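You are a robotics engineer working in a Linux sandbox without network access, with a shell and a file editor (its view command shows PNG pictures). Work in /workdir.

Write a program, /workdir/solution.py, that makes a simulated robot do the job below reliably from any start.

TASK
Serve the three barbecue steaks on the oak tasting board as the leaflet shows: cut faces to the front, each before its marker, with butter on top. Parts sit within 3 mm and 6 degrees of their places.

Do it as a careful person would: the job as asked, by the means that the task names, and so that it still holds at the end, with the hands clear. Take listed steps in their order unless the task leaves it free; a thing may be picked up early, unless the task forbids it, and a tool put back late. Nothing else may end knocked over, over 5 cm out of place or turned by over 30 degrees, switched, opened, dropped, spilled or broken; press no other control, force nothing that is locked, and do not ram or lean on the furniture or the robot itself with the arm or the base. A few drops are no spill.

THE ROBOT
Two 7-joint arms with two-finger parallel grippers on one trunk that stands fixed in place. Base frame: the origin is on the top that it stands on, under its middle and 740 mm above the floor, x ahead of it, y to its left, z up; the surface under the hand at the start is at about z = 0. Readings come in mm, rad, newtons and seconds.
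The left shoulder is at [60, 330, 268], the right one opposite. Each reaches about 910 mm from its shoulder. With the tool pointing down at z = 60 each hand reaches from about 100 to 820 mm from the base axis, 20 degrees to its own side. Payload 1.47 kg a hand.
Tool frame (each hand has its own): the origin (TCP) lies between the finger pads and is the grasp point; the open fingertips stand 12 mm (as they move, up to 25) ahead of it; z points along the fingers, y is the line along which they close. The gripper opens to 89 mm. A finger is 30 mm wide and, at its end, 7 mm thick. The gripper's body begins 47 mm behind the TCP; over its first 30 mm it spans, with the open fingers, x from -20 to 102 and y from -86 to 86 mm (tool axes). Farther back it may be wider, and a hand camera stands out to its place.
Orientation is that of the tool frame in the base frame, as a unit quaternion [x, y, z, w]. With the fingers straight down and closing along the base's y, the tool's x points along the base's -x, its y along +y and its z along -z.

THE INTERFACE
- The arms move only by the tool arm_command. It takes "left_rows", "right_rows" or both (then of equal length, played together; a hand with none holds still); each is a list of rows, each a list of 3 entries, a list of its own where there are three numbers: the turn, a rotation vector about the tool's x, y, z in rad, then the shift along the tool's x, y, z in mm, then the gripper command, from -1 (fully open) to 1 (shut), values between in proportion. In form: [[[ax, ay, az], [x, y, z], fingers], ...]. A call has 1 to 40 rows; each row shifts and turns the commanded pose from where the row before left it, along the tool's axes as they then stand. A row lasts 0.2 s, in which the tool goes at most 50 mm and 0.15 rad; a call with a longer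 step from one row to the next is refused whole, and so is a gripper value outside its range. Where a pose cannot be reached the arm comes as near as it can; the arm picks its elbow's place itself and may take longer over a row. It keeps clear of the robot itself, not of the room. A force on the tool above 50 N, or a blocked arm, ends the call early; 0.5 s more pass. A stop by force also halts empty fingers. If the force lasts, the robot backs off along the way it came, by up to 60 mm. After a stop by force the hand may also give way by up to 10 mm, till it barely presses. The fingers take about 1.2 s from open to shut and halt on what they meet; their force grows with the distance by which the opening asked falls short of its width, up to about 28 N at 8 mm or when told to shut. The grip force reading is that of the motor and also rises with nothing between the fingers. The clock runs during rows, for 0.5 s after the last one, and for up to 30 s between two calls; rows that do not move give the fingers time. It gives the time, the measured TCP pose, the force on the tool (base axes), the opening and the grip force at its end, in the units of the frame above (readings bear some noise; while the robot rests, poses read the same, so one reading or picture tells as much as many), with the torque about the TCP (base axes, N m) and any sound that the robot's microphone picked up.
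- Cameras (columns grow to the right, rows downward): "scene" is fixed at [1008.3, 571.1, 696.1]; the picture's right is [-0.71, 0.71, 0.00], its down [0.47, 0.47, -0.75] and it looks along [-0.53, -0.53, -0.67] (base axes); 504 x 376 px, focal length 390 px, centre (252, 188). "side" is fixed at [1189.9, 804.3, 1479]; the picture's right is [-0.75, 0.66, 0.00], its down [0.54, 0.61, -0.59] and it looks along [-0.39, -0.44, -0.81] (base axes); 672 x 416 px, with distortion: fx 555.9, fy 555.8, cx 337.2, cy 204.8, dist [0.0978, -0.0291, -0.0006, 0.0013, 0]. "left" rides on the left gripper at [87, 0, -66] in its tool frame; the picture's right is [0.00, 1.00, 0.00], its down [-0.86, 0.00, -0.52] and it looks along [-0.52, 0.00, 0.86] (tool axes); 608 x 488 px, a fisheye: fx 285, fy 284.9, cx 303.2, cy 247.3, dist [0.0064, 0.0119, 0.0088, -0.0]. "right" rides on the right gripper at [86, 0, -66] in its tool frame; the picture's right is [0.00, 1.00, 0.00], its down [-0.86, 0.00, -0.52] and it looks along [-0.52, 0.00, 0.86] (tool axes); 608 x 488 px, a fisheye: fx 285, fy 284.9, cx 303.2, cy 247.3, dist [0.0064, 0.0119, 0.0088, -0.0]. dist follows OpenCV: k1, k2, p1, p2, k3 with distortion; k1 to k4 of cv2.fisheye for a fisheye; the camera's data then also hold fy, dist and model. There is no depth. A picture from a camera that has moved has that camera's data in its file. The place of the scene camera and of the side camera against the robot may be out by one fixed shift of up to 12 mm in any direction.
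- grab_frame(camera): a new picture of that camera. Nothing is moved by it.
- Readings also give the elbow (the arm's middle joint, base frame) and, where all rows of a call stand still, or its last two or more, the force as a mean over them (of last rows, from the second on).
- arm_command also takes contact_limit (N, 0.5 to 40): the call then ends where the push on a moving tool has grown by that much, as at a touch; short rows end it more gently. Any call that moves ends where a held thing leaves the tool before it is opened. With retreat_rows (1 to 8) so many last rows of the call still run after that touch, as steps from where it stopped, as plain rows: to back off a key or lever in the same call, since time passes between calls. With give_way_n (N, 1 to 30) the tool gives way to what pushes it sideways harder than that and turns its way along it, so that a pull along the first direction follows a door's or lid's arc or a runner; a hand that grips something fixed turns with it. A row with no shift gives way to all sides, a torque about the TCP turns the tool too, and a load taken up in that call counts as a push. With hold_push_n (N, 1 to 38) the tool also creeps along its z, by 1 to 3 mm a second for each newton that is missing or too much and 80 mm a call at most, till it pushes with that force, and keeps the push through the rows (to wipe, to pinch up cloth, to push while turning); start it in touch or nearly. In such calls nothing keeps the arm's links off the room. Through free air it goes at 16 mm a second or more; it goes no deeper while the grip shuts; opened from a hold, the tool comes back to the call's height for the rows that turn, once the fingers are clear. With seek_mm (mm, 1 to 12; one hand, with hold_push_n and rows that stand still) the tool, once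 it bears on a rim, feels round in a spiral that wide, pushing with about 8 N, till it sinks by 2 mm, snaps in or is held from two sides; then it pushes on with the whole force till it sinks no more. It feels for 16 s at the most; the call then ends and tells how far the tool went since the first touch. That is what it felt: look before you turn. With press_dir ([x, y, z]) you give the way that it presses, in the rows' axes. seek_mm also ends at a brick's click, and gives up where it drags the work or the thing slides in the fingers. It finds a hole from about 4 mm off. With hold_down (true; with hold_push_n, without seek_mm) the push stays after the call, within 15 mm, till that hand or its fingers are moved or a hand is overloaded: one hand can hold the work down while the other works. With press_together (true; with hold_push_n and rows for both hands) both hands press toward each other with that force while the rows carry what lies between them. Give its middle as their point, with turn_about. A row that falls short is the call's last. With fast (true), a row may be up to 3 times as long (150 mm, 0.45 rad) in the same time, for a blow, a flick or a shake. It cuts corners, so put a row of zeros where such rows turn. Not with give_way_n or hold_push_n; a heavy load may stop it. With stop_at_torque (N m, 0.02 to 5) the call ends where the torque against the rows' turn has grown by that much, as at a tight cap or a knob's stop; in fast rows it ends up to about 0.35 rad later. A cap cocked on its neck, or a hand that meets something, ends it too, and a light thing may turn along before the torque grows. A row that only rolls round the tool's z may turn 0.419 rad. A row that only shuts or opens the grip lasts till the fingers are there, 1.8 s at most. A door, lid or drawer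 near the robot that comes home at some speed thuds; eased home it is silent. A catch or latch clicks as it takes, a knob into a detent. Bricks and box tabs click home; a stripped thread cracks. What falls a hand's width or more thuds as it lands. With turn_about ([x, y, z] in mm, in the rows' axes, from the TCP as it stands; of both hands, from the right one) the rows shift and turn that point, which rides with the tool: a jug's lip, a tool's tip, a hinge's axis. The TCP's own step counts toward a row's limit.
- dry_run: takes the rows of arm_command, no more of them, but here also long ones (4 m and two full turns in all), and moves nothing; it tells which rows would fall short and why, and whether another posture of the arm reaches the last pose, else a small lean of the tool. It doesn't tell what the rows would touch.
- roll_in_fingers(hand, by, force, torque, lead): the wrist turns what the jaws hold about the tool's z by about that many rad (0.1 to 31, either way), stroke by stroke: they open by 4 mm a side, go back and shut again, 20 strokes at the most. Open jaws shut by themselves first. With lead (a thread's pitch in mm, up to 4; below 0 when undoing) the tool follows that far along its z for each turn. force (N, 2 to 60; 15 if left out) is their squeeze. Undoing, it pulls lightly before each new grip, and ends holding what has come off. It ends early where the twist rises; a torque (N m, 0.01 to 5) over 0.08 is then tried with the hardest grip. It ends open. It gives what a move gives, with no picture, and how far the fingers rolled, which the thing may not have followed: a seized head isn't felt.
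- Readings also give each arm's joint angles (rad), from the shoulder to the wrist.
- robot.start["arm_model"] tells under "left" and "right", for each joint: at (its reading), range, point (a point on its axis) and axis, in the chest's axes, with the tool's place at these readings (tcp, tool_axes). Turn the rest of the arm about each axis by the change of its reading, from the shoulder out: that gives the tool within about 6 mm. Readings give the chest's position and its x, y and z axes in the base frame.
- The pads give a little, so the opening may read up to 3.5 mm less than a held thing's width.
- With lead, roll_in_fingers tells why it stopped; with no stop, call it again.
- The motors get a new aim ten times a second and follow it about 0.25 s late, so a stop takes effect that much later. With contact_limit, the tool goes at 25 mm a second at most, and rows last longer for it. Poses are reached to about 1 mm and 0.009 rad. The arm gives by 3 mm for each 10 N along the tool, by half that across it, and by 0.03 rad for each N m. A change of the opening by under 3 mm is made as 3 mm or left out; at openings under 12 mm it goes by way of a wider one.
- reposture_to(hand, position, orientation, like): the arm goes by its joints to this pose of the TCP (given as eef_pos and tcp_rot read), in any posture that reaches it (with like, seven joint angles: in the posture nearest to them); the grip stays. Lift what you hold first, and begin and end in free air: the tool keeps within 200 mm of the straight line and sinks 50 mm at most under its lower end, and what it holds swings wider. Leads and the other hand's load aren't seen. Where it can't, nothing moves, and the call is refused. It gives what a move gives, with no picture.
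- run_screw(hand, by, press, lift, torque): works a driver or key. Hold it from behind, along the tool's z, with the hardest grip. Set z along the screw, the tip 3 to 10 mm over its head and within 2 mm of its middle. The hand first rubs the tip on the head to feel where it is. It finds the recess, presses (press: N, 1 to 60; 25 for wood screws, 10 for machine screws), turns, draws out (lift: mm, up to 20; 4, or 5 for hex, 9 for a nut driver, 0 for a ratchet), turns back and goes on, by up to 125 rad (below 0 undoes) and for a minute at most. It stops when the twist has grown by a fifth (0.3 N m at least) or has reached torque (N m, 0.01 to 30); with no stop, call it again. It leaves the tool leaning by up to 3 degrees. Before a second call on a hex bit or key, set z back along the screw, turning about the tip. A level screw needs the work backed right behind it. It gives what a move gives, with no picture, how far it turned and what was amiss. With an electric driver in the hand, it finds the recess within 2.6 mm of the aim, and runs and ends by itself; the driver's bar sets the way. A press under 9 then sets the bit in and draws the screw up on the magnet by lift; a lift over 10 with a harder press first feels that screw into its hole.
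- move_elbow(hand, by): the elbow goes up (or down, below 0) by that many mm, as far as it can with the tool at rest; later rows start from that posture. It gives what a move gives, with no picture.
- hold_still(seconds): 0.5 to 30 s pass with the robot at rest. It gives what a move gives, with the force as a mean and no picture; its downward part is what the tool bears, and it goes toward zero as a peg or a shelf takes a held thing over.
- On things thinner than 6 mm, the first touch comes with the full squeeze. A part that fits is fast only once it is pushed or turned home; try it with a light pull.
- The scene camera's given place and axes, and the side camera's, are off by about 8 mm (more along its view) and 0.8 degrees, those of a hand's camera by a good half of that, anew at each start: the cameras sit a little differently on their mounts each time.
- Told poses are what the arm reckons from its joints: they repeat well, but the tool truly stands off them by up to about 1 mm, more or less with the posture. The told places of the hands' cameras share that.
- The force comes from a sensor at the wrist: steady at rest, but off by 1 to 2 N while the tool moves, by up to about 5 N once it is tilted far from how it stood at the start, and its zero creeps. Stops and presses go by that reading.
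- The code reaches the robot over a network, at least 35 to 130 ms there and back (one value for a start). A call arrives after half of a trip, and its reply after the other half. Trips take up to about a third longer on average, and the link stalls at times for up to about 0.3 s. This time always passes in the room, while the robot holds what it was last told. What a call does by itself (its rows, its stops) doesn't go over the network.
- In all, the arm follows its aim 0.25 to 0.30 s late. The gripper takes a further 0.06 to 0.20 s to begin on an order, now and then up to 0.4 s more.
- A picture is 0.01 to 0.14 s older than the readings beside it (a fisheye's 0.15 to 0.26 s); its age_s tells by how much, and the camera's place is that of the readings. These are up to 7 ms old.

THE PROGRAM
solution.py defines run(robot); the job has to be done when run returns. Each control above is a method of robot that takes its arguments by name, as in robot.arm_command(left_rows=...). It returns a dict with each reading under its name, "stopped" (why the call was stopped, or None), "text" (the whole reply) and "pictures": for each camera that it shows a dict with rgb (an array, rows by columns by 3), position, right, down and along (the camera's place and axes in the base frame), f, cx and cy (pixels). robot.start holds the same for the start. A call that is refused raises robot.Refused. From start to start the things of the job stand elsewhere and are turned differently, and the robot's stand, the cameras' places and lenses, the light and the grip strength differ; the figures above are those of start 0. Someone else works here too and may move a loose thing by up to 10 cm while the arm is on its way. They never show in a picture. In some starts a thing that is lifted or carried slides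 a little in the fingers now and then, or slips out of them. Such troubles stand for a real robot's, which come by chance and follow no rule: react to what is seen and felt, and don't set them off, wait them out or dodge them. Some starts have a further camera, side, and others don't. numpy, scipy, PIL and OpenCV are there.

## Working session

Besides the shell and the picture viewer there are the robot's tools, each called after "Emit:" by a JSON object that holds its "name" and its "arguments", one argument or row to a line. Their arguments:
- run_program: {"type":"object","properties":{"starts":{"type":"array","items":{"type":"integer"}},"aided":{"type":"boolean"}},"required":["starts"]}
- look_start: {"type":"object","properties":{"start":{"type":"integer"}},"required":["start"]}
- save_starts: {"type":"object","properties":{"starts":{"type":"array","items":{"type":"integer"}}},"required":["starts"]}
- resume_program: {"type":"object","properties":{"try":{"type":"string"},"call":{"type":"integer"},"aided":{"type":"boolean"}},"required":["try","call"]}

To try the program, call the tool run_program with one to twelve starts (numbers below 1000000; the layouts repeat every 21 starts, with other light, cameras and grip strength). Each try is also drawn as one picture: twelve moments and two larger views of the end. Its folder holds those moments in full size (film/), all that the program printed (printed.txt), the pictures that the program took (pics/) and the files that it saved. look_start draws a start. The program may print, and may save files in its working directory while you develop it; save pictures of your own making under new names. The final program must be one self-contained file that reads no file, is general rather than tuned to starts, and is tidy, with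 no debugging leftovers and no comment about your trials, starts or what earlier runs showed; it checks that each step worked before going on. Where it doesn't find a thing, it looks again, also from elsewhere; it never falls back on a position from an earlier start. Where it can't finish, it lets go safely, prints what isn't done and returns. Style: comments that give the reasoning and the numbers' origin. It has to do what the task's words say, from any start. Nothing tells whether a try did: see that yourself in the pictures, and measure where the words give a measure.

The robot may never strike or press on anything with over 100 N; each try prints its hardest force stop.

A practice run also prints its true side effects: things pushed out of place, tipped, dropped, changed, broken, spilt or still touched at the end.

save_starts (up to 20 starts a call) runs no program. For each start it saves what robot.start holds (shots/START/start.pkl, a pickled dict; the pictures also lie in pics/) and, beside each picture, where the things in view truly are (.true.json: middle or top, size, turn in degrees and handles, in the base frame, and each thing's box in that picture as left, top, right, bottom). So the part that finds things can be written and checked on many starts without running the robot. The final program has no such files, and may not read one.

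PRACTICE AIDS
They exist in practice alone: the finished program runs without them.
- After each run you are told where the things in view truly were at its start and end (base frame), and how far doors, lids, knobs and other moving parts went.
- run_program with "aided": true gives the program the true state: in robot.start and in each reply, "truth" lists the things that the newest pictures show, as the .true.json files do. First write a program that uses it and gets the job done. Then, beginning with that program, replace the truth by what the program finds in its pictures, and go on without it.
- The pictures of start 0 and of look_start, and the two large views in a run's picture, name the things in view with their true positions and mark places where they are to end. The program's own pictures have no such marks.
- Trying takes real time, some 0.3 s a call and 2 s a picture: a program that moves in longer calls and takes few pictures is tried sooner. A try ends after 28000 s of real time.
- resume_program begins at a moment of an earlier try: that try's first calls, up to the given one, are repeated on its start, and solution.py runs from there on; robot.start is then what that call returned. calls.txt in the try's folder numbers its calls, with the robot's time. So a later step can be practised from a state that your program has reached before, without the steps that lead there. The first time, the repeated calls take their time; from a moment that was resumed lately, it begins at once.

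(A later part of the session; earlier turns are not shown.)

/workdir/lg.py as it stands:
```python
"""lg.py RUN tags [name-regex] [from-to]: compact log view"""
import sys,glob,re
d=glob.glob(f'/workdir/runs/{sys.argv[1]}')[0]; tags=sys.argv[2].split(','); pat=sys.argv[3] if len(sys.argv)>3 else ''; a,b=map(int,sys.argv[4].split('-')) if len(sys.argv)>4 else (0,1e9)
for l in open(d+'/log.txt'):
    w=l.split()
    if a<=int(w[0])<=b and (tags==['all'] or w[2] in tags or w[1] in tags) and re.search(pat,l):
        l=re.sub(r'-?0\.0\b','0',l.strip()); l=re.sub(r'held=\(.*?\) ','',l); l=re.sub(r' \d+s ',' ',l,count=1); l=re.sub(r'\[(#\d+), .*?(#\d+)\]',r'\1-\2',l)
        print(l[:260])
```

Emit:
{"name": "run_program", "arguments": {
  "starts": [51,52,53,55,56,58,60,61],
  "aided": true
}}

```text
start 51: the program ran to its end; ended at 1086 s after 724 calls; force stops 0; side effects: none; picture: runs/025_start51/film.png
truly, at the start (base frame, mm): oak tasting board middle [516.0, 1.0, 11.0], turned 87.0 degrees; cast iron dish middle [497.0, -479.0, 14.0], turned -156.0 degrees; rare steak middle [550.0, 320.0, 24.0], turned 90.0 degrees; herb butter round middle [672.0, 185.0, 7.0], turned -32.0 degrees; rare marker middle [415.0, -240.0, 43.0], turned 90.0 degrees; barbecue sauce dip middle [607.0, -339.0, 25.0], turned -99.0 degrees; cast iron dish middle [512.0, -320.0, 18.0], turned 90.0 degrees; medium steak middle [550.0, 400.0, 24.0], turned 90.0 degrees; herb butter round middle [436.0, 318.0, 16.0], turned 109.0 degrees; medium marker middle [415.0, -400.0, 43.0], turned 90.0 degrees; chili flakes dip middle [601.0, -246.0, 25.0], turned 111.0 degrees; cast iron dish middle [512.0, -240.0, 18.0], turned 90.0 degrees; well done steak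 middle [550.0, 240.0, 24.0], turned 90.0 degrees; herb butter round middle [468.0, 387.0, 16.0], turned -157.0 degrees; well done marker middle [415.0, -320.0, 43.0], turned 90.0 degrees; horseradish dip middle [692.0, -233.0, 21.0], turned 76.0 degrees
truly, at the end (base frame, mm): oak tasting board middle [516.0, 1.0, 11.0], turned 87.0 degrees; cast iron dish middle [506.0, 39.0, 24.0], turned -94.0 degrees; rare steak middle [497.0, -120.0, 34.0], turned 86.0 degrees; herb butter round middle [496.0, -39.0, 55.0], turned 20.0 degrees; rare marker middle [421.0, -116.0, 38.0], turned 87.0 degrees; barbecue sauce dip middle [582.0, -125.0, 30.0], turned -71.0 degrees; cast iron dish middle [496.0, -120.0, 24.0], turned 86.0 degrees; medium steak middle [501.0, -40.0, 34.0], turned 87.0 degrees; herb butter round middle [492.0, -120.0, 55.0], turned 82.0 degrees; medium marker middle [429.0, -35.0, 38.0], turned -93.0 degrees; chili flakes dip middle [587.0, -45.0, 30.0], turned 129.0 degrees; cast iron dish middle [501.0, -40.0, 24.0], turned 87.0 degrees; well done steak middle [506.0, 39.0, 34.0], turned 87.0 degrees; herb butter round middle [501.0, 39.0, 55.0], turned -159.0 degrees; well done marker middle [432.0, 44.0, 38.0], turned 87.0 degrees; horseradish dip middle [591.0, 35.0, 30.0], turned 100.0 degrees
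All parts are in their places.
real 1053s cpu 124s sim 1086s calls 724 pics 119

start 52: the program ran to its end; ended at 1141 s after 717 calls; force stops 0; side effects: none; picture: runs/025_start52/film.png
truly, at the start (base frame, mm): oak tasting board middle [543.0, 14.0, 11.0], turned 91.0 degrees; cast iron dish middle [512.0, -400.0, 18.0], turned 90.0 degrees; rare steak middle [550.0, 320.0, 24.0], turned 90.0 degrees; herb butter round middle [471.0, 240.0, 16.0], turned 79.0 degrees; rare marker middle [415.0, -240.0, 43.0], turned 90.0 degrees; barbecue sauce dip middle [625.0, -320.0, 25.0], turned 90.0 degrees; cast iron dish middle [480.0, -325.0, 18.0], turned -84.0 degrees; medium steak middle [550.0, 400.0, 24.0], turned 90.0 degrees; herb butter round middle [452.0, 357.0, 16.0], turned -114.0 degrees; medium marker middle [415.0, -400.0, 43.0], turned 90.0 degrees; chili flakes dip middle [643.0, -386.0, 25.0], turned -88.0 degrees; cast iron dish middle [512.0, -240.0, 18.0], turned 90.0 degrees; well done steak middle [550.0, 240.0, 24.0], turned 90.0 degrees; herb butter round middle [621.0, 368.0, 16.0], turned 38.0 degrees; well done marker middle [415.0, -320.0, 43.0], turned 90.0 degrees; horseradish dip middle [637.0, -479.0, 16.0], turned -2.0 degrees
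truly, at the end (base frame, mm): oak tasting board middle [540.0, 5.0, 11.0], turned 92.0 degrees; cast iron dish middle [529.0, -38.0, 24.0], turned 92.0 degrees; rare steak middle [532.0, -118.0, 34.0], turned 91.0 degrees; herb butter round middle [527.0, -118.0, 55.0], turned 67.0 degrees; rare marker middle [458.0, -120.0, 38.0], turned 92.0 degrees; barbecue sauce dip middle [618.0, -115.0, 30.0], turned 136.0 degrees; cast iron dish middle [527.0, 42.0, 24.0], turned -88.0 degrees; medium steak middle [530.0, -38.0, 34.0], turned 91.0 degrees; herb butter round middle [522.0, 42.0, 55.0], turned -66.0 degrees; medium marker middle [457.0, -40.0, 38.0], turned -88.0 degrees; chili flakes dip middle [616.0, -35.0, 30.0], turned -56.0 degrees; cast iron dish middle [532.0, -117.0, 24.0], turned 92.0 degrees; well done steak middle [527.0, 42.0, 34.0], turned 91.0 degrees; herb butter round middle [525.0, -38.0, 55.0], turned -1.0 degrees; well done marker middle [451.0, 40.0, 38.0], turned 92.0 degrees; horseradish dip middle [613.0, 46.0, 30.0], turned 41.0 degrees
All parts are in their places.
real 1157s cpu 147s sim 1141s calls 717 pics 118

start 53: the program ran to its end; ended at 1037 s after 664 calls; force stops 0; side effects: none; picture: runs/025_start53/film.png
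truly, at the start (base frame, mm): oak tasting board middle [507.0, -6.0, 11.0], turned 85.0 degrees; cast iron dish middle [526.0, -402.0, 18.0], turned 87.0 degrees; rare steak middle [568.0, 313.0, 24.0], turned 96.0 degrees; herb butter round middle [688.0, 240.0, 11.0], turned 45.0 degrees; rare marker middle [436.0, -238.0, 43.0], turned 87.0 degrees; barbecue sauce dip middle [643.0, -328.0, 25.0], turned 87.0 degrees; cast iron dish middle [530.0, -323.0, 18.0], turned 87.0 degrees; medium steak middle [550.0, 400.0, 24.0], turned 90.0 degrees; herb butter round middle [481.0, 281.0, 16.0], turned -27.0 degrees; medium marker middle [429.0, -398.0, 43.0], turned 87.0 degrees; chili flakes dip middle [646.0, -248.0, 25.0], turned 87.0 degrees; cast iron dish middle [517.0, -238.0, 18.0], turned 103.0 degrees; well done steak middle [550.0, 240.0, 24.0], turned 90.0 degrees; herb butter round middle [469.0, 415.0, 16.0], turned 87.0 degrees; well done marker middle [433.0, -318.0, 43.0], turned 87.0 degrees; horseradish dip middle [651.0, -435.0, 25.0], turned 165.0 degrees
truly, at the end (base frame, mm): oak tasting board middle [507.0, -6.0, 11.0], turned 85.0 degrees; cast iron dish middle [498.0, 33.0, 24.0], turned 85.0 degrees; rare steak middle [485.0, -126.0, 34.0], turned 85.0 degrees; herb butter round middle [493.0, 33.0, 55.0], turned -29.0 degrees; rare marker middle [411.0, -121.0, 38.0], turned 85.0 degrees; barbecue sauce dip middle [570.0, -133.0, 30.0], turned 110.0 degrees; cast iron dish middle [492.0, -46.0, 24.0], turned 85.0 degrees; medium steak middle [491.0, -46.0, 34.0], turned 85.0 degrees; herb butter round middle [480.0, -126.0, 55.0], turned -50.0 degrees; medium marker middle [418.0, -40.0, 38.0], turned -95.0 degrees; chili flakes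 dip middle [578.0, -54.0, 30.0], turned 120.0 degrees; cast iron dish middle [485.0, -127.0, 24.0], turned 85.0 degrees; well done steak middle [498.0, 33.0, 34.0], turned 85.0 degrees; herb butter round middle [487.0, -47.0, 55.0], turned 38.0 degrees; well done marker middle [424.0, 39.0, 38.0], turned 85.0 degrees; horseradish dip middle [583.0, 26.0, 30.0], turned -148.0 degrees
All parts are in their places.
real 1013s cpu 123s sim 1037s calls 664 pics 112

start 55: the program ran to its end; ended at 1315 s after 858 calls; force stops 0; side effects: none; picture: runs/025_start55/film.png
truly, at the start (base frame, mm): oak tasting board middle [535.0, -3.0, 11.0], turned 94.0 degrees; cast iron dish middle [512.0, -400.0, 18.0], turned 90.0 degrees; rare steak middle [550.0, 320.0, 24.0], turned 90.0 degrees; herb butter round middle [675.0, 221.0, 16.0], turned -124.0 degrees; rare marker middle [415.0, -240.0, 43.0], turned 90.0 degrees; barbecue sauce dip middle [641.0, -323.0, 25.0], turned -73.0 degrees; cast iron dish middle [512.0, -320.0, 18.0], turned 90.0 degrees; medium steak middle [550.0, 400.0, 24.0], turned 90.0 degrees; herb butter round middle [450.0, 352.0, 16.0], turned 101.0 degrees; medium marker middle [415.0, -400.0, 43.0], turned 90.0 degrees; chili flakes dip middle [644.0, -249.0, 25.0], turned 80.0 degrees; cast iron dish middle [512.0, -240.0, 18.0], turned 90.0 degrees; well done steak middle [550.0, 240.0, 24.0], turned 90.0 degrees; herb butter round middle [354.0, 302.0, 7.0], turned -20.0 degrees; well done marker middle [415.0, -320.0, 43.0], turned 90.0 degrees; horseradish dip middle [600.0, -475.0, 16.0], turned 91.0 degrees
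truly, at the end (base frame, mm): oak tasting board middle [535.0, -3.0, 11.0], turned 94.0 degrees; cast iron dish middle [526.0, -46.0, 24.0], turned 94.0 degrees; rare steak middle [530.0, -126.0, 34.0], turned 94.0 degrees; herb butter round middle [526.0, -126.0, 55.0], turned -174.0 degrees; rare marker middle [457.0, -131.0, 38.0], turned 94.0 degrees; barbecue sauce dip middle [617.0, -120.0, 30.0], turned -65.0 degrees; cast iron dish middle [531.0, -125.0, 24.0], turned 94.0 degrees; medium steak middle [526.0, -46.0, 34.0], turned 94.0 degrees; herb butter round middle [516.0, 33.0, 55.0], turned 127.0 degrees; medium marker middle [453.0, -50.0, 38.0], turned -86.0 degrees; chili flakes dip middle [611.0, -40.0, 30.0], turned 99.0 degrees; cast iron dish middle [520.0, 34.0, 24.0], turned 94.0 degrees; well done steak middle [521.0, 34.0, 34.0], turned 94.0 degrees; herb butter round middle [521.0, -46.0, 55.0], turned -40.0 degrees; well done marker middle [446.0, 30.0, 38.0], turned 93.0 degrees; horseradish dip middle [606.0, 40.0, 30.0], turned 138.0 degrees
the mill is not where it was
All parts are in their places.
real 1290s cpu 186s sim 1316s calls 858 pics 143

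start 56: the program ran to its end; ended at 3670 s after 1880 calls; force stops 0; side effects: none; picture: runs/025_start56/film.png
truly, at the start (base frame, mm): oak tasting board middle [513.0, 40.0, 11.0], turned 88.0 degrees; cast iron dish middle [462.0, -350.0, 18.0], turned 90.0 degrees; rare steak middle [486.0, 381.0, 24.0], turned 95.0 degrees; herb butter round middle [560.0, 254.0, 16.0], turned 99.0 degrees; rare marker middle [365.0, -190.0, 43.0], turned 90.0 degrees; barbecue sauce dip middle [575.0, -297.0, 25.0], turned 35.0 degrees; cast iron dish middle [462.0, -270.0, 18.0], turned 90.0 degrees; medium steak middle [500.0, 450.0, 24.0], turned 90.0 degrees; herb butter round middle [582.0, 352.0, 16.0], turned 36.0 degrees; medium marker middle [365.0, -350.0, 43.0], turned 90.0 degrees; chili flakes dip middle [575.0, -190.0, 25.0], turned 90.0 degrees; cast iron dish middle [462.0, -190.0, 18.0], turned 90.0 degrees; well done steak middle [496.0, 263.0, 24.0], turned -95.0 degrees; herb butter round middle [573.0, 423.0, 16.0], turned -123.0 degrees; well done marker middle [365.0, -270.0, 43.0], turned 90.0 degrees; horseradish dip middle [488.0, -429.0, 16.0], turned -173.0 degrees
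truly, at the end (base frame, mm): oak tasting board middle [513.0, 40.0, 11.0], turned 88.0 degrees; cast iron dish middle [497.0, -81.0, 24.0], turned 88.0 degrees; rare steak middle [498.0, -82.0, 34.0], turned 88.0 degrees; herb butter round middle [493.0, -82.0, 55.0], turned 76.0 degrees; rare marker middle [422.0, -79.0, 38.0], turned 88.0 degrees; barbecue sauce dip middle [583.0, -85.0, 30.0], turned 46.0 degrees; cast iron dish middle [500.0, -2.0, 24.0], turned 88.0 degrees; medium steak middle [500.0, -2.0, 34.0], turned 88.0 degrees; herb butter round middle [497.0, 78.0, 55.0], turned -4.0 degrees; medium marker middle [426.0, 0.0, 38.0], turned -92.0 degrees; chili flakes dip middle [586.0, -4.0, 30.0], turned 107.0 degrees; cast iron dish middle [502.0, 78.0, 24.0], turned 88.0 degrees; well done steak middle [501.0, 79.0, 34.0], turned 88.0 degrees; herb butter round middle [495.0, -2.0, 55.0], turned -167.0 degrees; well done marker middle [428.0, 80.0, 38.0], turned 88.0 degrees; horseradish dip middle [588.0, 75.0, 30.0], turned -131.0 degrees
the mill slipped out of the fingers
the fingers did not close on the mill
the fingers did not close on the mill
the mill slipped out of the fingers
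the fingers did not close on the mill
the fingers did not close on the mill
the mill was set down again
the fingers did not close on the mill
the fingers did not close on the mill
the fingers did not close on the mill
the fingers did not close on the mill
the fingers did not close on the mill
the fingers did not close on the mill
the fingers did not close on the mill
the fingers did not close on the mill
the views of the mill do not agree
the mill slipped out of the fingers
the fingers did not close on the mill
the fingers did not close on the mill
the fingers did not close on the mill
the fingers did not close on the mill
the fingers did not close on the mill
the mill slipped out of the fingers
the views of the mill do not agree
the fingers did not close on the mill
the fingers did not close on the mill
the fingers did not close on the mill
the views of the mill do not agree
the fingers did not close on the mill
the fingers did not close on the mill
the mill slipped out of the fingers
All parts are in their places.
real 3068s cpu 916s sim 3670s calls 1880 pics 309

start 58: the program ran to its end; ended at 1248 s after 806 calls; force stops 0; side effects: none; picture: runs/025_start58/film.png
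truly, at the start (base frame, mm): oak tasting board middle [475.0, -57.0, 11.0], turned 87.0 degrees; cast iron dish middle [522.0, -487.0, 18.0], turned 10.0 degrees; rare steak middle [562.0, 260.0, 24.0], turned 88.0 degrees; herb butter round middle [653.0, 403.0, 7.0], turned -152.0 degrees; rare marker middle [415.0, -290.0, 43.0], turned 90.0 degrees; barbecue sauce dip middle [630.0, -385.0, 25.0], turned 140.0 degrees; cast iron dish middle [512.0, -370.0, 18.0], turned 90.0 degrees; medium steak middle [565.0, 340.0, 24.0], turned 88.0 degrees; herb butter round middle [353.0, 316.0, 7.0], turned -48.0 degrees; medium marker middle [415.0, -450.0, 43.0], turned 90.0 degrees; chili flakes dip middle [627.0, -303.0, 25.0], turned -58.0 degrees; cast iron dish middle [512.0, -290.0, 18.0], turned 90.0 degrees; well done steak middle [531.0, 166.0, 24.0], turned -57.0 degrees; herb butter round middle [689.0, 301.0, 16.0], turned 150.0 degrees; well done marker middle [415.0, -370.0, 43.0], turned 90.0 degrees; horseradish dip middle [688.0, -505.0, 20.0], turned 66.0 degrees
truly, at the end (base frame, mm): oak tasting board middle [474.0, -57.0, 11.0], turned 87.0 degrees; cast iron dish middle [463.0, -19.0, 24.0], turned -93.0 degrees; rare steak middle [457.0, -179.0, 34.0], turned 88.0 degrees; herb butter round middle [458.0, -19.0, 55.0], turned 114.0 degrees; rare marker middle [383.0, -175.0, 38.0], turned 87.0 degrees; barbecue sauce dip middle [542.0, -182.0, 30.0], turned 162.0 degrees; cast iron dish middle [460.0, -98.0, 24.0], turned 88.0 degrees; medium steak middle [460.0, -98.0, 34.0], turned 88.0 degrees; herb butter round middle [452.0, -179.0, 55.0], turned -62.0 degrees; medium marker middle [386.0, -95.0, 38.0], turned -93.0 degrees;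 chili flakes dip middle [546.0, -102.0, 30.0], turned -45.0 degrees; cast iron dish middle [457.0, -178.0, 24.0], turned 87.0 degrees; well done steak middle [463.0, -19.0, 34.0], turned 88.0 degrees; herb butter round middle [456.0, -99.0, 55.0], turned 97.0 degrees; well done marker middle [390.0, -16.0, 38.0], turned -93.0 degrees; horseradish dip middle [550.0, -21.0, 30.0], turned 100.0 degrees
the dish slipped out of the fingers
the butter slipped out of the fingers
All parts are in their places.
real 1222s cpu 144s sim 1248s calls 806 pics 134

start 60: the program ran to its end; ended at 1474 s after 964 calls; force stops 0; side effects: none; picture: runs/025_start60/film.png
truly, at the start (base frame, mm): oak tasting board middle [476.0, -1.0, 11.0], turned 91.0 degrees; cast iron dish middle [538.0, -457.0, 16.0], turned -10.0 degrees; rare steak middle [550.0, 320.0, 24.0], turned 90.0 degrees; herb butter round middle [656.0, 116.0, 7.0], turned -127.0 degrees; rare marker middle [415.0, -240.0, 43.0], turned 90.0 degrees; barbecue sauce dip middle [632.0, -386.0, 25.0], turned -100.0 degrees; cast iron dish middle [499.0, -336.0, 18.0], turned 3.0 degrees; medium steak middle [550.0, 400.0, 24.0], turned 90.0 degrees; herb butter round middle [687.0, 333.0, 12.0], turned 76.0 degrees; medium marker middle [415.0, -400.0, 43.0], turned 90.0 degrees; chili flakes dip middle [640.0, -228.0, 25.0], turned -142.0 degrees; cast iron dish middle [512.0, -240.0, 18.0], turned 90.0 degrees; well done steak middle [548.0, 231.0, 24.0], turned -161.0 degrees; herb butter round middle [659.0, 383.0, 16.0], turned 173.0 degrees; well done marker middle [415.0, -320.0, 43.0], turned 90.0 degrees; horseradish dip middle [667.0, -482.0, 16.0], turned 23.0 degrees
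truly, at the end (base frame, mm): oak tasting board middle [476.0, -1.0, 11.0], turned 91.0 degrees; cast iron dish middle [465.0, -42.0, 24.0], turned 90.0 degrees; rare steak middle [465.0, -122.0, 34.0], turned 91.0 degrees; herb butter round middle [460.0, -43.0, 55.0], turned -171.0 degrees; rare marker middle [393.0, -124.0, 38.0], turned 91.0 degrees; barbecue sauce dip middle [551.0, -121.0, 30.0], turned -63.0 degrees; cast iron dish middle [464.0, 37.0, 24.0], turned 91.0 degrees; medium steak middle [464.0, -43.0, 34.0], turned 91.0 degrees; herb butter round middle [459.0, 38.0, 55.0], turned 47.0 degrees; medium marker middle [391.0, -44.0, 38.0], turned -89.0 degrees; chili flakes dip middle [551.0, -41.0, 30.0], turned 123.0 degrees; cast iron dish middle [465.0, -123.0, 24.0], turned 90.0 degrees; well done steak middle [463.0, 37.0, 34.0], turned 91.0 degrees; herb butter round middle [461.0, -123.0, 55.0], turned 115.0 degrees; well done marker middle [390.0, 36.0, 38.0], turned 90.0 degrees; horseradish dip middle [550.0, 38.0, 30.0], turned 44.0 degrees
the butter is not where it was
the rare marker slipped out of the fingers
the chili dip slipped out of the fingers
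All parts are in their places.
real 1385s cpu 184s sim 1474s calls 964 pics 163

start 61: the program ran to its end; ended at 1213 s after 755 calls; force stops 0; side effects: none; picture: runs/025_start61/film.png
truly, at the start (base frame, mm): oak tasting board middle [501.0, -10.0, 11.0], turned 89.0 degrees; cast iron dish middle [504.0, -480.0, 14.0], turned 5.0 degrees; rare steak middle [550.0, 320.0, 24.0], turned 90.0 degrees; herb butter round middle [640.0, 240.0, 16.0], turned 90.0 degrees; rare marker middle [415.0, -246.0, 43.0], turned 92.0 degrees; barbecue sauce dip middle [628.0, -319.0, 25.0], turned 92.0 degrees; cast iron dish middle [497.0, -355.0, 18.0], turned -27.0 degrees; medium steak middle [550.0, 400.0, 24.0], turned 90.0 degrees; herb butter round middle [414.0, 324.0, 16.0], turned -109.0 degrees; medium marker middle [421.0, -406.0, 43.0], turned 92.0 degrees; chili flakes dip middle [625.0, -239.0, 25.0], turned 92.0 degrees; cast iron dish middle [512.0, -243.0, 18.0], turned 92.0 degrees; well done steak middle [538.0, 220.0, 24.0], turned -53.0 degrees; herb butter round middle [469.0, 404.0, 16.0], turned 25.0 degrees; well done marker middle [418.0, -326.0, 43.0], turned 92.0 degrees; horseradish dip middle [603.0, -414.0, 25.0], turned -16.0 degrees
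truly, at the end (base frame, mm): oak tasting board middle [501.0, -10.0, 11.0], turned 89.0 degrees; cast iron dish middle [489.0, -52.0, 24.0], turned 89.0 degrees; rare steak middle [488.0, -133.0, 34.0], turned 89.0 degrees; herb butter round middle [483.0, -133.0, 55.0], turned 64.0 degrees; rare marker middle [415.0, -131.0, 38.0], turned 89.0 degrees; barbecue sauce dip middle [573.0, -134.0, 30.0], turned 107.0 degrees; cast iron dish middle [490.0, 28.0, 24.0], turned -91.0 degrees; medium steak middle [489.0, -52.0, 34.0], turned 89.0 degrees; herb butter round middle [484.0, -53.0, 55.0], turned 170.0 degrees; medium marker middle [415.0, -51.0, 38.0], turned -91.0 degrees; chili flakes dip middle [575.0, -53.0, 30.0], turned 103.0 degrees; cast iron dish middle [488.0, -132.0, 24.0], turned 89.0 degrees; well done steak middle [490.0, 27.0, 34.0], turned 89.0 degrees; herb butter round middle [485.0, 28.0, 55.0], turned -23.0 degrees; well done marker middle [417.0, 29.0, 38.0], turned -91.0 degrees; horseradish dip middle [576.0, 27.0, 30.0], turned 30.0 degrees
All parts are in their places.
real 1162s cpu 130s sim 1213s calls 755 pics 125
```

```bash
cd /workdir && export OMP_NUM_THREADS=1 OPENBLAS_NUM_THREADS=1 && python ck.py 025; python lg.py 025_start56 route,grip,trouble,REPLY,examine,find,sight mill | head -60 | cut -c1-270
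```

```text
025_start51 dish 0.7/1 steak 0.7/1 butter 1.0/0 marker 1.8/3 dip 1.3/0 board []
025_start52 dish 1.0/1 steak 1.3/0 butter 1.2/0 marker 2.3/4 dip 1.2/0 board ['119:sought:9']
025_start53 dish 1.0/0 steak 0.9/0 butter 0.9/0 marker 1.0/0 dip 1.2/0 board []
025_start55 dish 0.7/0 steak 0.8/0 butter 0.9/0 marker 1.2/2 dip 0.6/0 board []
025_start56 dish 0.7/0 steak 1.3/0 butter 0.8/0 marker 1.4/3 dip 0.9/0 board []
025_start58 dish 1.0/1 steak 1.1/1 butter 1.3/0 marker 1.0/0 dip 1.6/0 board []
025_start60 dish 1.3/1 steak 1.1/1 butter 1.2/0 marker 2.2/3 dip 1.7/0 board []
025_start61 dish 0.8/0 steak 1.5/0 butter 1.5/0 marker 1.8/2 dip 0.9/0 board []
61 find found=[leaflet@([280.5 -31.8 3.6][0 -0.5 92.3]), pine tray@([479.9 -269.7 -0.1][0 0.1 89.9]), white tray@([480.3 370.4 0][0 0 89.9]), dish@([461.9 -190.4 8.6][0 0 90.2]), dish@([461.7 -270.5 8.7][0 0 -89.9]), dish@([461.8 -350.3 8.8][0 0 89.9]), rare s
730 route thing=mill@([297.2 412.3 21.1][79.0 -66.6 -83.3]) cost=9.15 arm=left tool=([251.3 416.6 32.1][-177.8 8.2 21.8]) to=([524.7 369.2 41.0][83.8 145.1 -10.3]) width=37 direct=False
739 examine thing=mill@([297.0 411.7 21.2][67.5 -73.8 -72.5]) marks=[0.93, 0.95] odds=[2.23, 1.84] change=[0.87, 0.17] at=([364.8 227.4 21.9][3.6 126.6 124.5]) views=#122-#123 names=[1.96]
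739 route thing=mill@([297.0 411.7 21.2][67.5 -73.8 -72.5]) cost=9.15 arm=left tool=([251.1 415.7 32.1][-177.9 7.9 21.8]) to=([524.7 369.2 41.0][83.8 145.1 -10.3]) width=37 direct=False
744 grip thing=mill@([297.0 411.7 21.2][67.5 -73.8 -72.5]) miss=[-0.1 0 0] opening=37.20 squeeze=27.30 force=[0 0.6 -0.2]
746 trouble text=the left arm stopped in row 9 (left hand): the held thing left the tool; the commanded pose is now the measured one opening=28.30 thing=mill@([343.8 418.5 165.3][81.3 -58.9 -57.1])
749 trouble text=the mill slipped out of the fingers
763 find found=[mill@([237.4 419.6 21.2][70.2 -69.8 -68.6])] lost=[] views=#124-#126
775 route thing=mill@([237.4 419.6 21.2][70.2 -69.8 -68.6]) cost=8.68 arm=left tool=([155.0 443.0 43.5][130.8 14.5 36.5]) to=([546.8 389.1 90.7][117.0 67.5 -67.5]) width=38 direct=False
787 examine thing=mill@([237.4 418.6 21.1][81.2 -61.7 -79.3]) marks=[0.84, 0.88] odds=[2.16, 1.90] change=[1.18, 0.17] at=([370.2 286.6 21.9][-18.4 120.9 119.6]) views=#131-#132 names=[1.99]
787 route thing=mill@([237.4 418.6 21.1][81.2 -61.7 -79.3]) cost=7.35 arm=left tool=([155.0 441.7 43.5][130.8 14.7 36.5]) to=([546.0 179.8 89.9][140.4 35.3 -81.0]) width=38 direct=True
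794 grip thing=mill@([237.4 418.6 21.1][81.2 -61.7 -79.3]) miss=[0.3 0.6 -0.8] opening=32.90 squeeze=16.20 force=[0.2 0.9 1.8]
796 trouble text=the fingers did not close on the mill
796 route thing=mill@([237.4 418.6 21.1][81.2 -61.7 -79.3]) cost=8.82 arm=left tool=([155.0 441.7 43.5][-15.6 138.9 -57.7]) to=([530 -256.3 90.6][90.7 -90.7 52.4]) width=38 direct=False
809 examine thing=mill@([238.7 416.2 21.2][81.0 -62.3 -79.7]) marks=[0.74, 0.75] odds=[1.71, 1.22] change=[2.24, 0.61] at=([367.8 285.3 21.9][-17.7 120.7 119.2]) views=#133-#134 names=[1.39]
809 route thing=mill@([238.7 416.2 21.2][81.0 -62.3 -79.7]) cost=7.56 arm=left tool=([156.4 440.1 43.5][-14.8 139.1 -57.9]) to=([524.1 131.2 90][-78.2 -98.9 -45.2]) width=38 direct=True
815 grip thing=mill@([238.7 416.2 21.2][81.0 -62.3 -79.7]) miss=[0 0.1 -0.7] opening=33.60 squeeze=16.50 force=[0.4 1.2 1.5]
817 trouble text=the fingers did not close on the mill
817 route thing=mill@([238.7 416.2 21.2][81.0 -62.3 -79.7]) cost=9.15 arm=left tool=([170.6 416.3 30.4][-174.2 0.2 45.1]) to=([535.7 350 39.3][76.8 133.1 -19.9]) width=38 direct=False
826 examine thing=mill@([238.4 416.4 21.2][81.1 -61.9 -79.4]) marks=[0.82, 0.71] odds=[2.11, 1.76] change=[0.38, 0.40] at=([368.0 285.6 21.9][-18.2 120.8 119.5]) views=#135-#136 names=[1.82]
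826 route thing=mill@([238.4 416.4 21.2][81.1 -61.9 -79.4]) cost=9.14 arm=left tool=([170.2 416.0 30.4][174.2 0.4 -45.0]) to=([535.7 350 39.3][76.8 133.1 -19.9]) width=38 direct=False
832 grip thing=mill@([238.4 416.4 21.2][81.1 -61.9 -79.4]) miss=[0.6 0.8 0.1] opening=37.20 squeeze=23.60 force=[0.3 0.1 0]
834 trouble text=the left arm stopped in row 12 (left hand): the held thing left the tool; the commanded pose is now the measured one opening=28.10 thing=mill@([350 433.6 182.3][97.3 -41.7 -37.2])
837 trouble text=the mill slipped out of the fingers
855 find found=[mill@([245.2 545.5 22.6][88.6 -30.3 -29.6])] lost=[] views=#137-#139
867 route thing=mill@([245.2 545.5 22.6][88.6 -30.3 -29.6]) cost=10.00 arm=left tool=([212.2 476.1 48.3][-135.4 -66.9 15.3]) to=([539.0 569.5 53.0][-89.6 -155.1 -0.8]) width=38 direct=False
878 examine thing=mill@([246.9 541.2 27.8][92.1 -32.9 -31.4]) marks=[0.70, 0.68] odds=[2.12, 1.57] change=[2.80, 4.63] at=([493.2 280.4 28.1][50.5 -102.4 -93.1]) views=#144-#145 names=[1.72]
878 route thing=mill@([246.9 541.2 27.8][92.1 -32.9 -31.4]) cost=10.33 arm=left tool=([206.3 479.5 52.1][-150.5 -74.1 21.8]) to=([537.1 572.7 53.2][83.8 145.1 -10.3]) width=38 direct=False
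885 grip thing=mill@([246.9 541.2 27.8][92.1 -32.9 -31.4]) miss=[-0.3 -0.1 -2.8] opening=33.60 squeeze=0.00 force=[0 0.5 0]
887 trouble text=the fingers did not close on the mill
929 route thing=mill@([246.9 541.2 27.8][92.1 -32.9 -31.4]) cost=11.53 arm=left tool=([215.6 467.9 42.7][67.4 -138.2 -63.1]) to=([545.5 369.0 61.8][173.6 46.5 -1.5]) width=38 direct=False
939 examine thing=mill@([247.4 544.1 25.7][90.5 -31.7 -32.0]) marks=[0.59] odds=[2.38, 0.85] change=[2.64, 1.95] at=([496.6 279.5 27.2][50.3 -100.4 -94.9]) views=#154-#155 names=[1.40]
939 route thing=mill@([247.4 544.1 25.7][90.5 -31.7 -32.0]) cost=11.00 arm=left tool=([211.6 475.0 48.4][70.6 -148.5 -44.9]) to=([545.5 369.0 61.8][173.6 46.5 -1.5]) width=38 direct=False
947 grip thing=mill@([247.4 544.1 25.7][90.5 -31.7 -32.0]) miss=[0.3 0.3 -0.3] opening=30.70 squeeze=2.80 force=[0.1 -0.3 1.3]
949 trouble text=the fingers did not close on the mill
949 route thing=mill@([247.4 544.1 25.7][90.5 -31.7 -32.0]) cost=11.70 arm=left tool=([217.0 470.9 43.0][-121.3 -58.5 20]) to=([539.0 569.5 53.0][-89.6 -155.1 -0.8]) width=38 direct=False
958 examine thing=mill@([245.4 544.3 21.2][88.4 -30.3 -33.2]) marks=[0.67, 0.64] odds=[2.05, 1.42] change=[2.99, 2.43] at=([496.8 281.5 22.8][49.9 -98.0 -97.2]) views=#156-#157 names=[1.62]
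958 route thing=mill@([245.4 544.3 21.2][88.4 -30.3 -33.2]) cost=11.72 arm=left tool=([215.7 471.6 41.3][-121.6 -57.2 23.0]) to=([539.0 569.5 53.0][-89.6 -155.1 -0.8]) width=38 direct=False
966 grip thing=mill@([245.4 544.3 21.2][88.4 -30.3 -33.2]) miss=[0.5 -0.5 -0.3] opening=37.70 squeeze=0.50 force=[0.8 0.5 0.1]
971 trouble text=the mill was set down again
971 route thing=mill@([245.1 544.2 22.2][99.2 6.3 -67.3]) cost=12.27 arm=left tool=([215.2 471.5 42.3][-121.5 -56.9 23.1]) to=([549.8 361.5 60.7][44.8 -167.9 -21.7]) width=38 direct=False
977 examine thing=mill@([245.6 544.9 22.1][99.9 6.5 -69.2]) marks=[0.54] odds=[1.80, 0.73] change=[1.66, 1.33] at=([497.3 281.4 23.6][98.5 -83.7 -125.0]) views=#158-#159 names=[1.05]
977 route thing=mill@([245.6 544.9 22.1][99.9 6.5 -69.2]) cost=12.34 arm=left tool=([214.5 472.5 41.2][-120.6 -55.0 22.8]) to=([549.8 361.5 60.7][44.8 -167.9 -21.7]) width=38 direct=False
981 grip thing=mill@([245.6 544.9 22.1][99.9 6.5 -69.2]) miss=[0.2 -0.1 -1.1] opening=30.00 squeeze=1.50 force=[0.9 0.8 2.8]
983 trouble text=the fingers did not close on the mill
983 route thing=mill@([245.6 544.9 22.1][99.9 6.5 -69.2]) cost=13.10 arm=left tool=([209.5 476.6 47.0][66.6 -146.9 -46.5]) to=([545.5 369.0 61.8][173.6 46.5 -1.5]) width=38 direct=False
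992 examine thing=mill@([249.9 542.6 24.8][101.9 7.3 -70.6]) marks=[0.71] odds=[1.98, 1.83] change=[4.11, 1.74] at=([495.2 277.1 26.4][-99.3 83.2 122.3]) views=#160-#161 names=[1.91]
992 route thing=mill@([249.9 542.6 24.8][101.9 7.3 -70.6]) cost=13.65 arm=left tool=([209.4 470.4 47.0][65.7 -147.0 -50]) to=([549.9 371.5 61.7][173.6 46.5 -1.5]) width=38 direct=False
995 grip thing=mill@([249.9 542.6 24.8][101.9 7.3 -70.6]) miss=[0.9 1.0 -0.3] opening=29.50 squeeze=0.00 force=[0.3 0.3 0.1]
997 trouble text=the fingers did not close on the mill
997 route thing=mill@([249.9 542.6 24.8][101.9 7.3 -70.6]) cost=13.84 arm=left tool=([200.2 483.7 54.9][-162.5 -72.5 20.5]) to=([546.5 369.5 63.2][-43.1 160.7 5.3]) width=38 direct=False
1008 examine thing=mill@([248.8 545.3 23.5][90.6 -25.7 -40.7]) marks=[0.65, 0.76] odds=[2.19, 1.95] change=[2.25, 1.94] at=([497.8 278.2 25.0][56.6 -97.6 -103.7]) views=#162-#163 names=[2.07]
1008 route thing=mill@([248.8 545.3 23.5][90.6 -25.7 -40.7]) cost=14.38 arm=left tool=([208.9 479.0 52.7][-143.4 -69.3 31.8]) to=([546.5 369.5 63.2][-43.1 160.7 5.3]) width=38 direct=False
1014 grip thing=mill@([248.8 545.3 23.5][90.6 -25.7 -40.7]) miss=[0.3 -0.1 -0.7] opening=30.50 squeeze=1.70 force=[0.2 0.3 1.4]
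1016 trouble text=the fingers did not close on the mill
1031 route thing=mill@([248.8 545.3 23.5][90.6 -25.7 -40.7]) cost=15.82 arm=left tool=([211.3 471.8 46.6][64.0 -142.5 -53.5]) to=([549.9 371.5 61.7][173.6 46.5 -1.5]) width=38 direct=False
1043 examine thing=mill@([250.4 543.2 23.7][83.7 -42.8 -26.9]) marks=[0.57, 0.61] odds=[2.51, 0.85] change=[1.24, 2.79] at=([495.1 277.6 24.1][35.1 -102.9 -91.0]) views=#168-#169 names=[1.43]
1043 route thing=mill@([250.4 543.2 23.7][83.7 -42.8 -26.9]) cost=14.90 arm=left tool=([212.5 468.3 40.8][-120.3 -52.0 20.8]) to=([554.1 364.0 60.6][44.8 -167.9 -21.7]) width=38 direct=False
1052 examine thing=mill@([248.5 542.6 21.2][82.6 -42.1 -26.6]) marks=[0.71] odds=[1.87, 1.63] change=[2.27, 1.35] at=([494.4 279.5 21.6][34.7 -101.4 -91.4]) views=#170-#171 names=[1.72]
1052 route thing=mill@([248.5 542.6 21.2][82.6 -42.1 -26.6]) cost=14.38 arm=left tool=([214.7 471.4 40.3][-120.9 -52.0 22.3]) to=([549.8 361.5 60.7][44.8 -167.9 -21.7]) width=38 direct=FalseTraceback (most recent call last):
  File "/workdir/lg.py", line 8, in <module>
    print(l[:260])
    ~~~~~^^^^^^^^^
BrokenPipeError: [Errno 32] Broken pipe
```

```bash
cd /workdir && cat sv.py rd.py; grep -h "thing=mill" runs/0{16,17,19,24,25}_*/log.txt | grep " grip " | awk '{print $1,$4,$5,$6,$(NF-4),$(NF-3)}' | cut -c1-100 | head -70; export OMP_NUM_THREADS=1; python sv.py m56a.png 025_start56:122:full 025_start56:123:full 025_start56:131:full 025_start56:132:full 025_start56:144:full 025_start56:145:full
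```

```text
"""sv.py OUT RUN:view[:name] ... : crops of logged views with the believed thing drawn"""
from rd import *
out=[]; RR={}
for a in sys.argv[2:]:
    rn,i,*nm=a.split(':'); R=RR.setdefault(rn,None) or Run(rn); RR[rn]=R; i=int(i); v=R.view(i,False)
    ev=[e for e in R.E if e['tag'] in('examine','sight') and i in e['views']]
    if nm and nm[0]=='full': im=cv2.resize(draw(v,[t for t in v.T if t.shape in GRIPS] if len(nm)>1 else [],1),(498,400),interpolation=cv2.INTER_AREA)
    else:
        t=Thing(ev[0]['thing'][0],KINDS[ev[0]['thing'][0]],ev[0]['thing'][1]) if not nm else min([t for t in v.T if t.name==nm[0]],key=lambda t:norm(t.centre-v.tool[:3,3]))
        a_,b_=draw(v,[],3,t,400,gain=1.3),draw(v,[t],3,t,400,gain=1.3); im=cv2.addWeighted(a_,.6,b_,.4,0)
    cv2.putText(im,f'{rn[-2:]}#{i}',(4,16),0,.5,(255,255,0),1); out.append(im)
rows=[]; cur=[]
for im in out:
    if sum(x.shape[1] for x in cur)+im.shape[1]>1600: rows.append(cur); cur=[]
    cur.append(im)
rows.append(cur); W=max(sum(x.shape[1] for x in r) for r in rows)
save(f'v/{sys.argv[1]}.png',np.vstack([np.pad(np.hstack(r),((0,0),(0,W-sum(x.shape[1] for x in r)),(0,0))) for r in rows]))
import pickle,numpy as np,glob
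np.set_printoptions(precision=2,suppress=True,linewidth=220)
def many(p):
    o=[]
    with open(p,'rb') as f:
        while True:
            try:o.append(pickle.load(f))
            except EOFError: return o
exec(open('/workdir/dv.py').read())
class Rob:
    def __init__(s,start): s.start=start
class Run:
    def __init__(s,d):
        s.d=d=glob.glob(f'/workdir/runs/{d}*')[0]; s.start=pickle.load(open(d+'/start.pkl','rb')); s.C=many(d+'/calls.pkl'); s.P=many(d+'/views.pkl'); s.E=many(d+'/events.pkl')
        s.arms={h:Arm(Rob(s.start),h) for h in('left','right')}
        for h in s.arms: s.arms[h].mount=s.E[-1]['state']['mounts'][h]
    def things(s,state): return [Thing(n,KINDS[n] if c is None else Shape([Solid(n,c)]),p) for n,p,c in state['things']]
    def view(s,i,bal=True):
        p=dict(s.P[i]); p['rgb']=cv2.imdecode(p['png'],1); a=s.arms[p['side']]; a.pose=p['tool']; a.opening=p['opening']; v=View(p,a); v.T=s.things(p['state']); v.call=p['call']
        if bal: v.balance(v.T)
        return v
TN={'dish':'cast iron dish','well steak':'well done steak','butter':'herb butter round','well marker':'well done marker','barbecue dip':'barbecue sauce dip','chili dip':'chili flakes dip'}
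def true_of(truth,name,centre):
    c=[x for x in truth if x['name']==TN.get(name,name)]
    return min(c,key=lambda x:norm(centre-x['centre'])) if c else None
991 thing=mill@([404.5 343.3 7.4][0.2 opening=37.60 squeeze=16.60
1032 thing=mill@([451.8 336.9 29.6][84.2 opening=37.60 squeeze=16.40
729 thing=mill@([350.7 372.3 21.8][80.5 opening=38.10 squeeze=19.80
762 thing=mill@([582.8 367.0 29.9][90.1 opening=37.20 squeeze=19.40
671 thing=mill@([437.3 315.4 8.8][-0.0 opening=37.20 squeeze=16.70
807 thing=mill@([459.0 314.6 8.8][0.0 opening=37.10 squeeze=20.00
869 thing=mill@([357.9 409.6 -0.0][-0.0 opening=37.50 squeeze=17.80
678 thing=mill@([412.3 343.2 8.2][0.5 opening=37.60 squeeze=19.80
705 thing=mill@([462.5 302.1 9.2][0.0 opening=38.10 squeeze=27.60
613 thing=mill@([358.8 332.7 21.2][70.9 opening=37.20 squeeze=21.00
640 thing=mill@([579.6 366.8 29.9][91.0 opening=37.20 squeeze=20.00
634 thing=mill@([462.6 209.0 9.5][0.0 opening=38.00 squeeze=27.30
800 thing=mill@([453.0 329.3 9.2][-0.0 opening=37.60 squeeze=21.90
613 thing=mill@([339.4 327.2 21.2][69.2 opening=37.30 squeeze=21.60
646 thing=mill@([577.7 640.7 21.2][90.4 opening=37.30 squeeze=22.00
512 thing=mill@([413.8 343.0 9.1][0.0 opening=37.50 squeeze=19.30
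669 thing=mill@([579.9 585.1 -0.0][0.0 opening=37.50 squeeze=16.60
630 thing=mill@([356.1 325.8 -0.0][0.0 opening=37.30 squeeze=19.50
598 thing=mill@([364.0 317.3 21.2][69.0 opening=37.20 squeeze=21.20
628 thing=mill@([605.2 392.1 30.2][91.0 opening=37.20 squeeze=21.60
594 thing=mill@([351.3 401.8 -0.0][0.0 opening=37.10 squeeze=21.70
658 thing=mill@([361.7 364.0 21.1][57.5 opening=37.40 squeeze=22.70
693 thing=mill@([607.3 416.4 29.7][91.0 opening=37.10 squeeze=26.70
744 thing=mill@([297.0 411.7 21.2][67.5 opening=37.20 squeeze=27.30
794 thing=mill@([237.4 418.6 21.1][81.2 opening=32.90 squeeze=16.20
815 thing=mill@([238.7 416.2 21.2][81.0 opening=33.60 squeeze=16.50
832 thing=mill@([238.4 416.4 21.2][81.1 opening=37.20 squeeze=23.60
885 thing=mill@([246.9 541.2 27.8][92.1 opening=33.60 squeeze=0.00
947 thing=mill@([247.4 544.1 25.7][90.5 opening=30.70 squeeze=2.80
966 thing=mill@([245.4 544.3 21.2][88.4 opening=37.70 squeeze=0.50
981 thing=mill@([245.6 544.9 22.1][99.9 opening=30.00 squeeze=1.50
995 thing=mill@([249.9 542.6 24.8][101.9 opening=29.50 squeeze=0.00
1014 thing=mill@([248.8 545.3 23.5][90.6 opening=30.50 squeeze=1.70
1055 thing=mill@([248.5 542.6 21.2][82.6 opening=31.90 squeeze=16.60
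1069 thing=mill@([250.3 543.0 25.1][85.1 opening=30.50 squeeze=0.60
1086 thing=mill@([252.0 543.7 25.4][84.4 opening=30.50 squeeze=0.10
1101 thing=mill@([249.5 542.7 23.0][82.7 opening=30.50 squeeze=0.30
1117 thing=mill@([249.9 543.9 25.3][89.3 opening=30.50 squeeze=0.00
1218 thing=mill@([248.1 544.5 20.4][78.6 opening=37.90 squeeze=0.10
1269 thing=mill@([250.5 545.6 25.3][86.6 opening=30.00 squeeze=1.00
1285 thing=mill@([249.0 546.2 24.3][85.6 opening=30.70 squeeze=1.10
1303 thing=mill@([246.4 549.9 22.5][86.0 opening=30.00 squeeze=1.10
1341 thing=mill@([246.1 549.8 22.2][86.2 opening=30.00 squeeze=0.50
1355 thing=mill@([246.5 550.6 21.5][85.8 opening=30.50 squeeze=1.20
1383 thing=mill@([245.3 551.4 21.6][88.0 opening=36.00 squeeze=16.40
1494 thing=mill@([257.1 524.8 23.8][75.6 opening=33.10 squeeze=14.80
1525 thing=mill@([253.5 528.9 22.5][80.5 opening=35.50 squeeze=16.60
1558 thing=mill@([254.3 527.6 24.0][82.3 opening=31.90 squeeze=16.40
1655 thing=mill@([254.4 527.4 23.0][92.4 opening=31.70 squeeze=16.50
1712 thing=mill@([254.2 527.4 22.8][61.7 opening=32.40 squeeze=16.90
1752 thing=mill@([254.3 528.7 22.9][63.8 opening=36.00 squeeze=16.50
1806 thing=mill@([271.9 468.2 21.2][68.1 opening=37.90 squeeze=27.00
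1837 thing=mill@([480.1 328.6 30.0][52.9 opening=37.20 squeeze=24.80
732 thing=mill@([488.3 294.8 8.8][0.0 opening=38.00 squeeze=19.60
864 thing=mill@([356.5 290.6 21.2][68.0 opening=37.20 squeeze=27.30
895 thing=mill@([605.0 391.9 30.5][91.0 opening=37.20 squeeze=28.00
637 thing=mill@([353.8 404.1 -0.0][-0.0 opening=38.10 squeeze=20.60grep: runs/019_*/log.txt: No such file or directory
```

View /workdir/v/m56a.png.png

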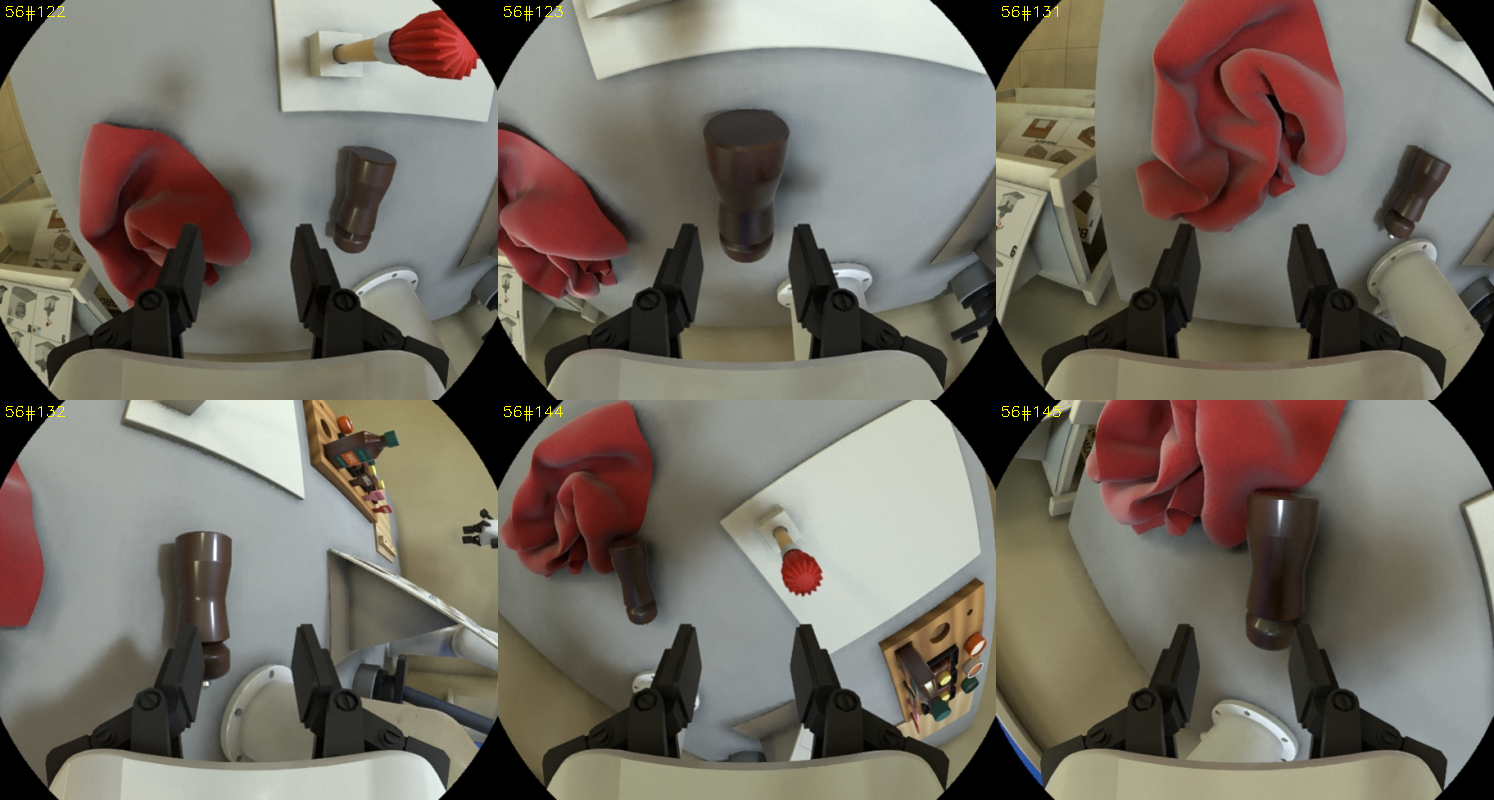

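```bash
cd /workdir && export OMP_NUM_THREADS=1; python sv.py m56b 025_start56:122 025_start56:123 025_start56:131 025_start56:132 025_start56:144 025_start56:145 025_start56:154 025_start56:155
```

```text
(no output)
```

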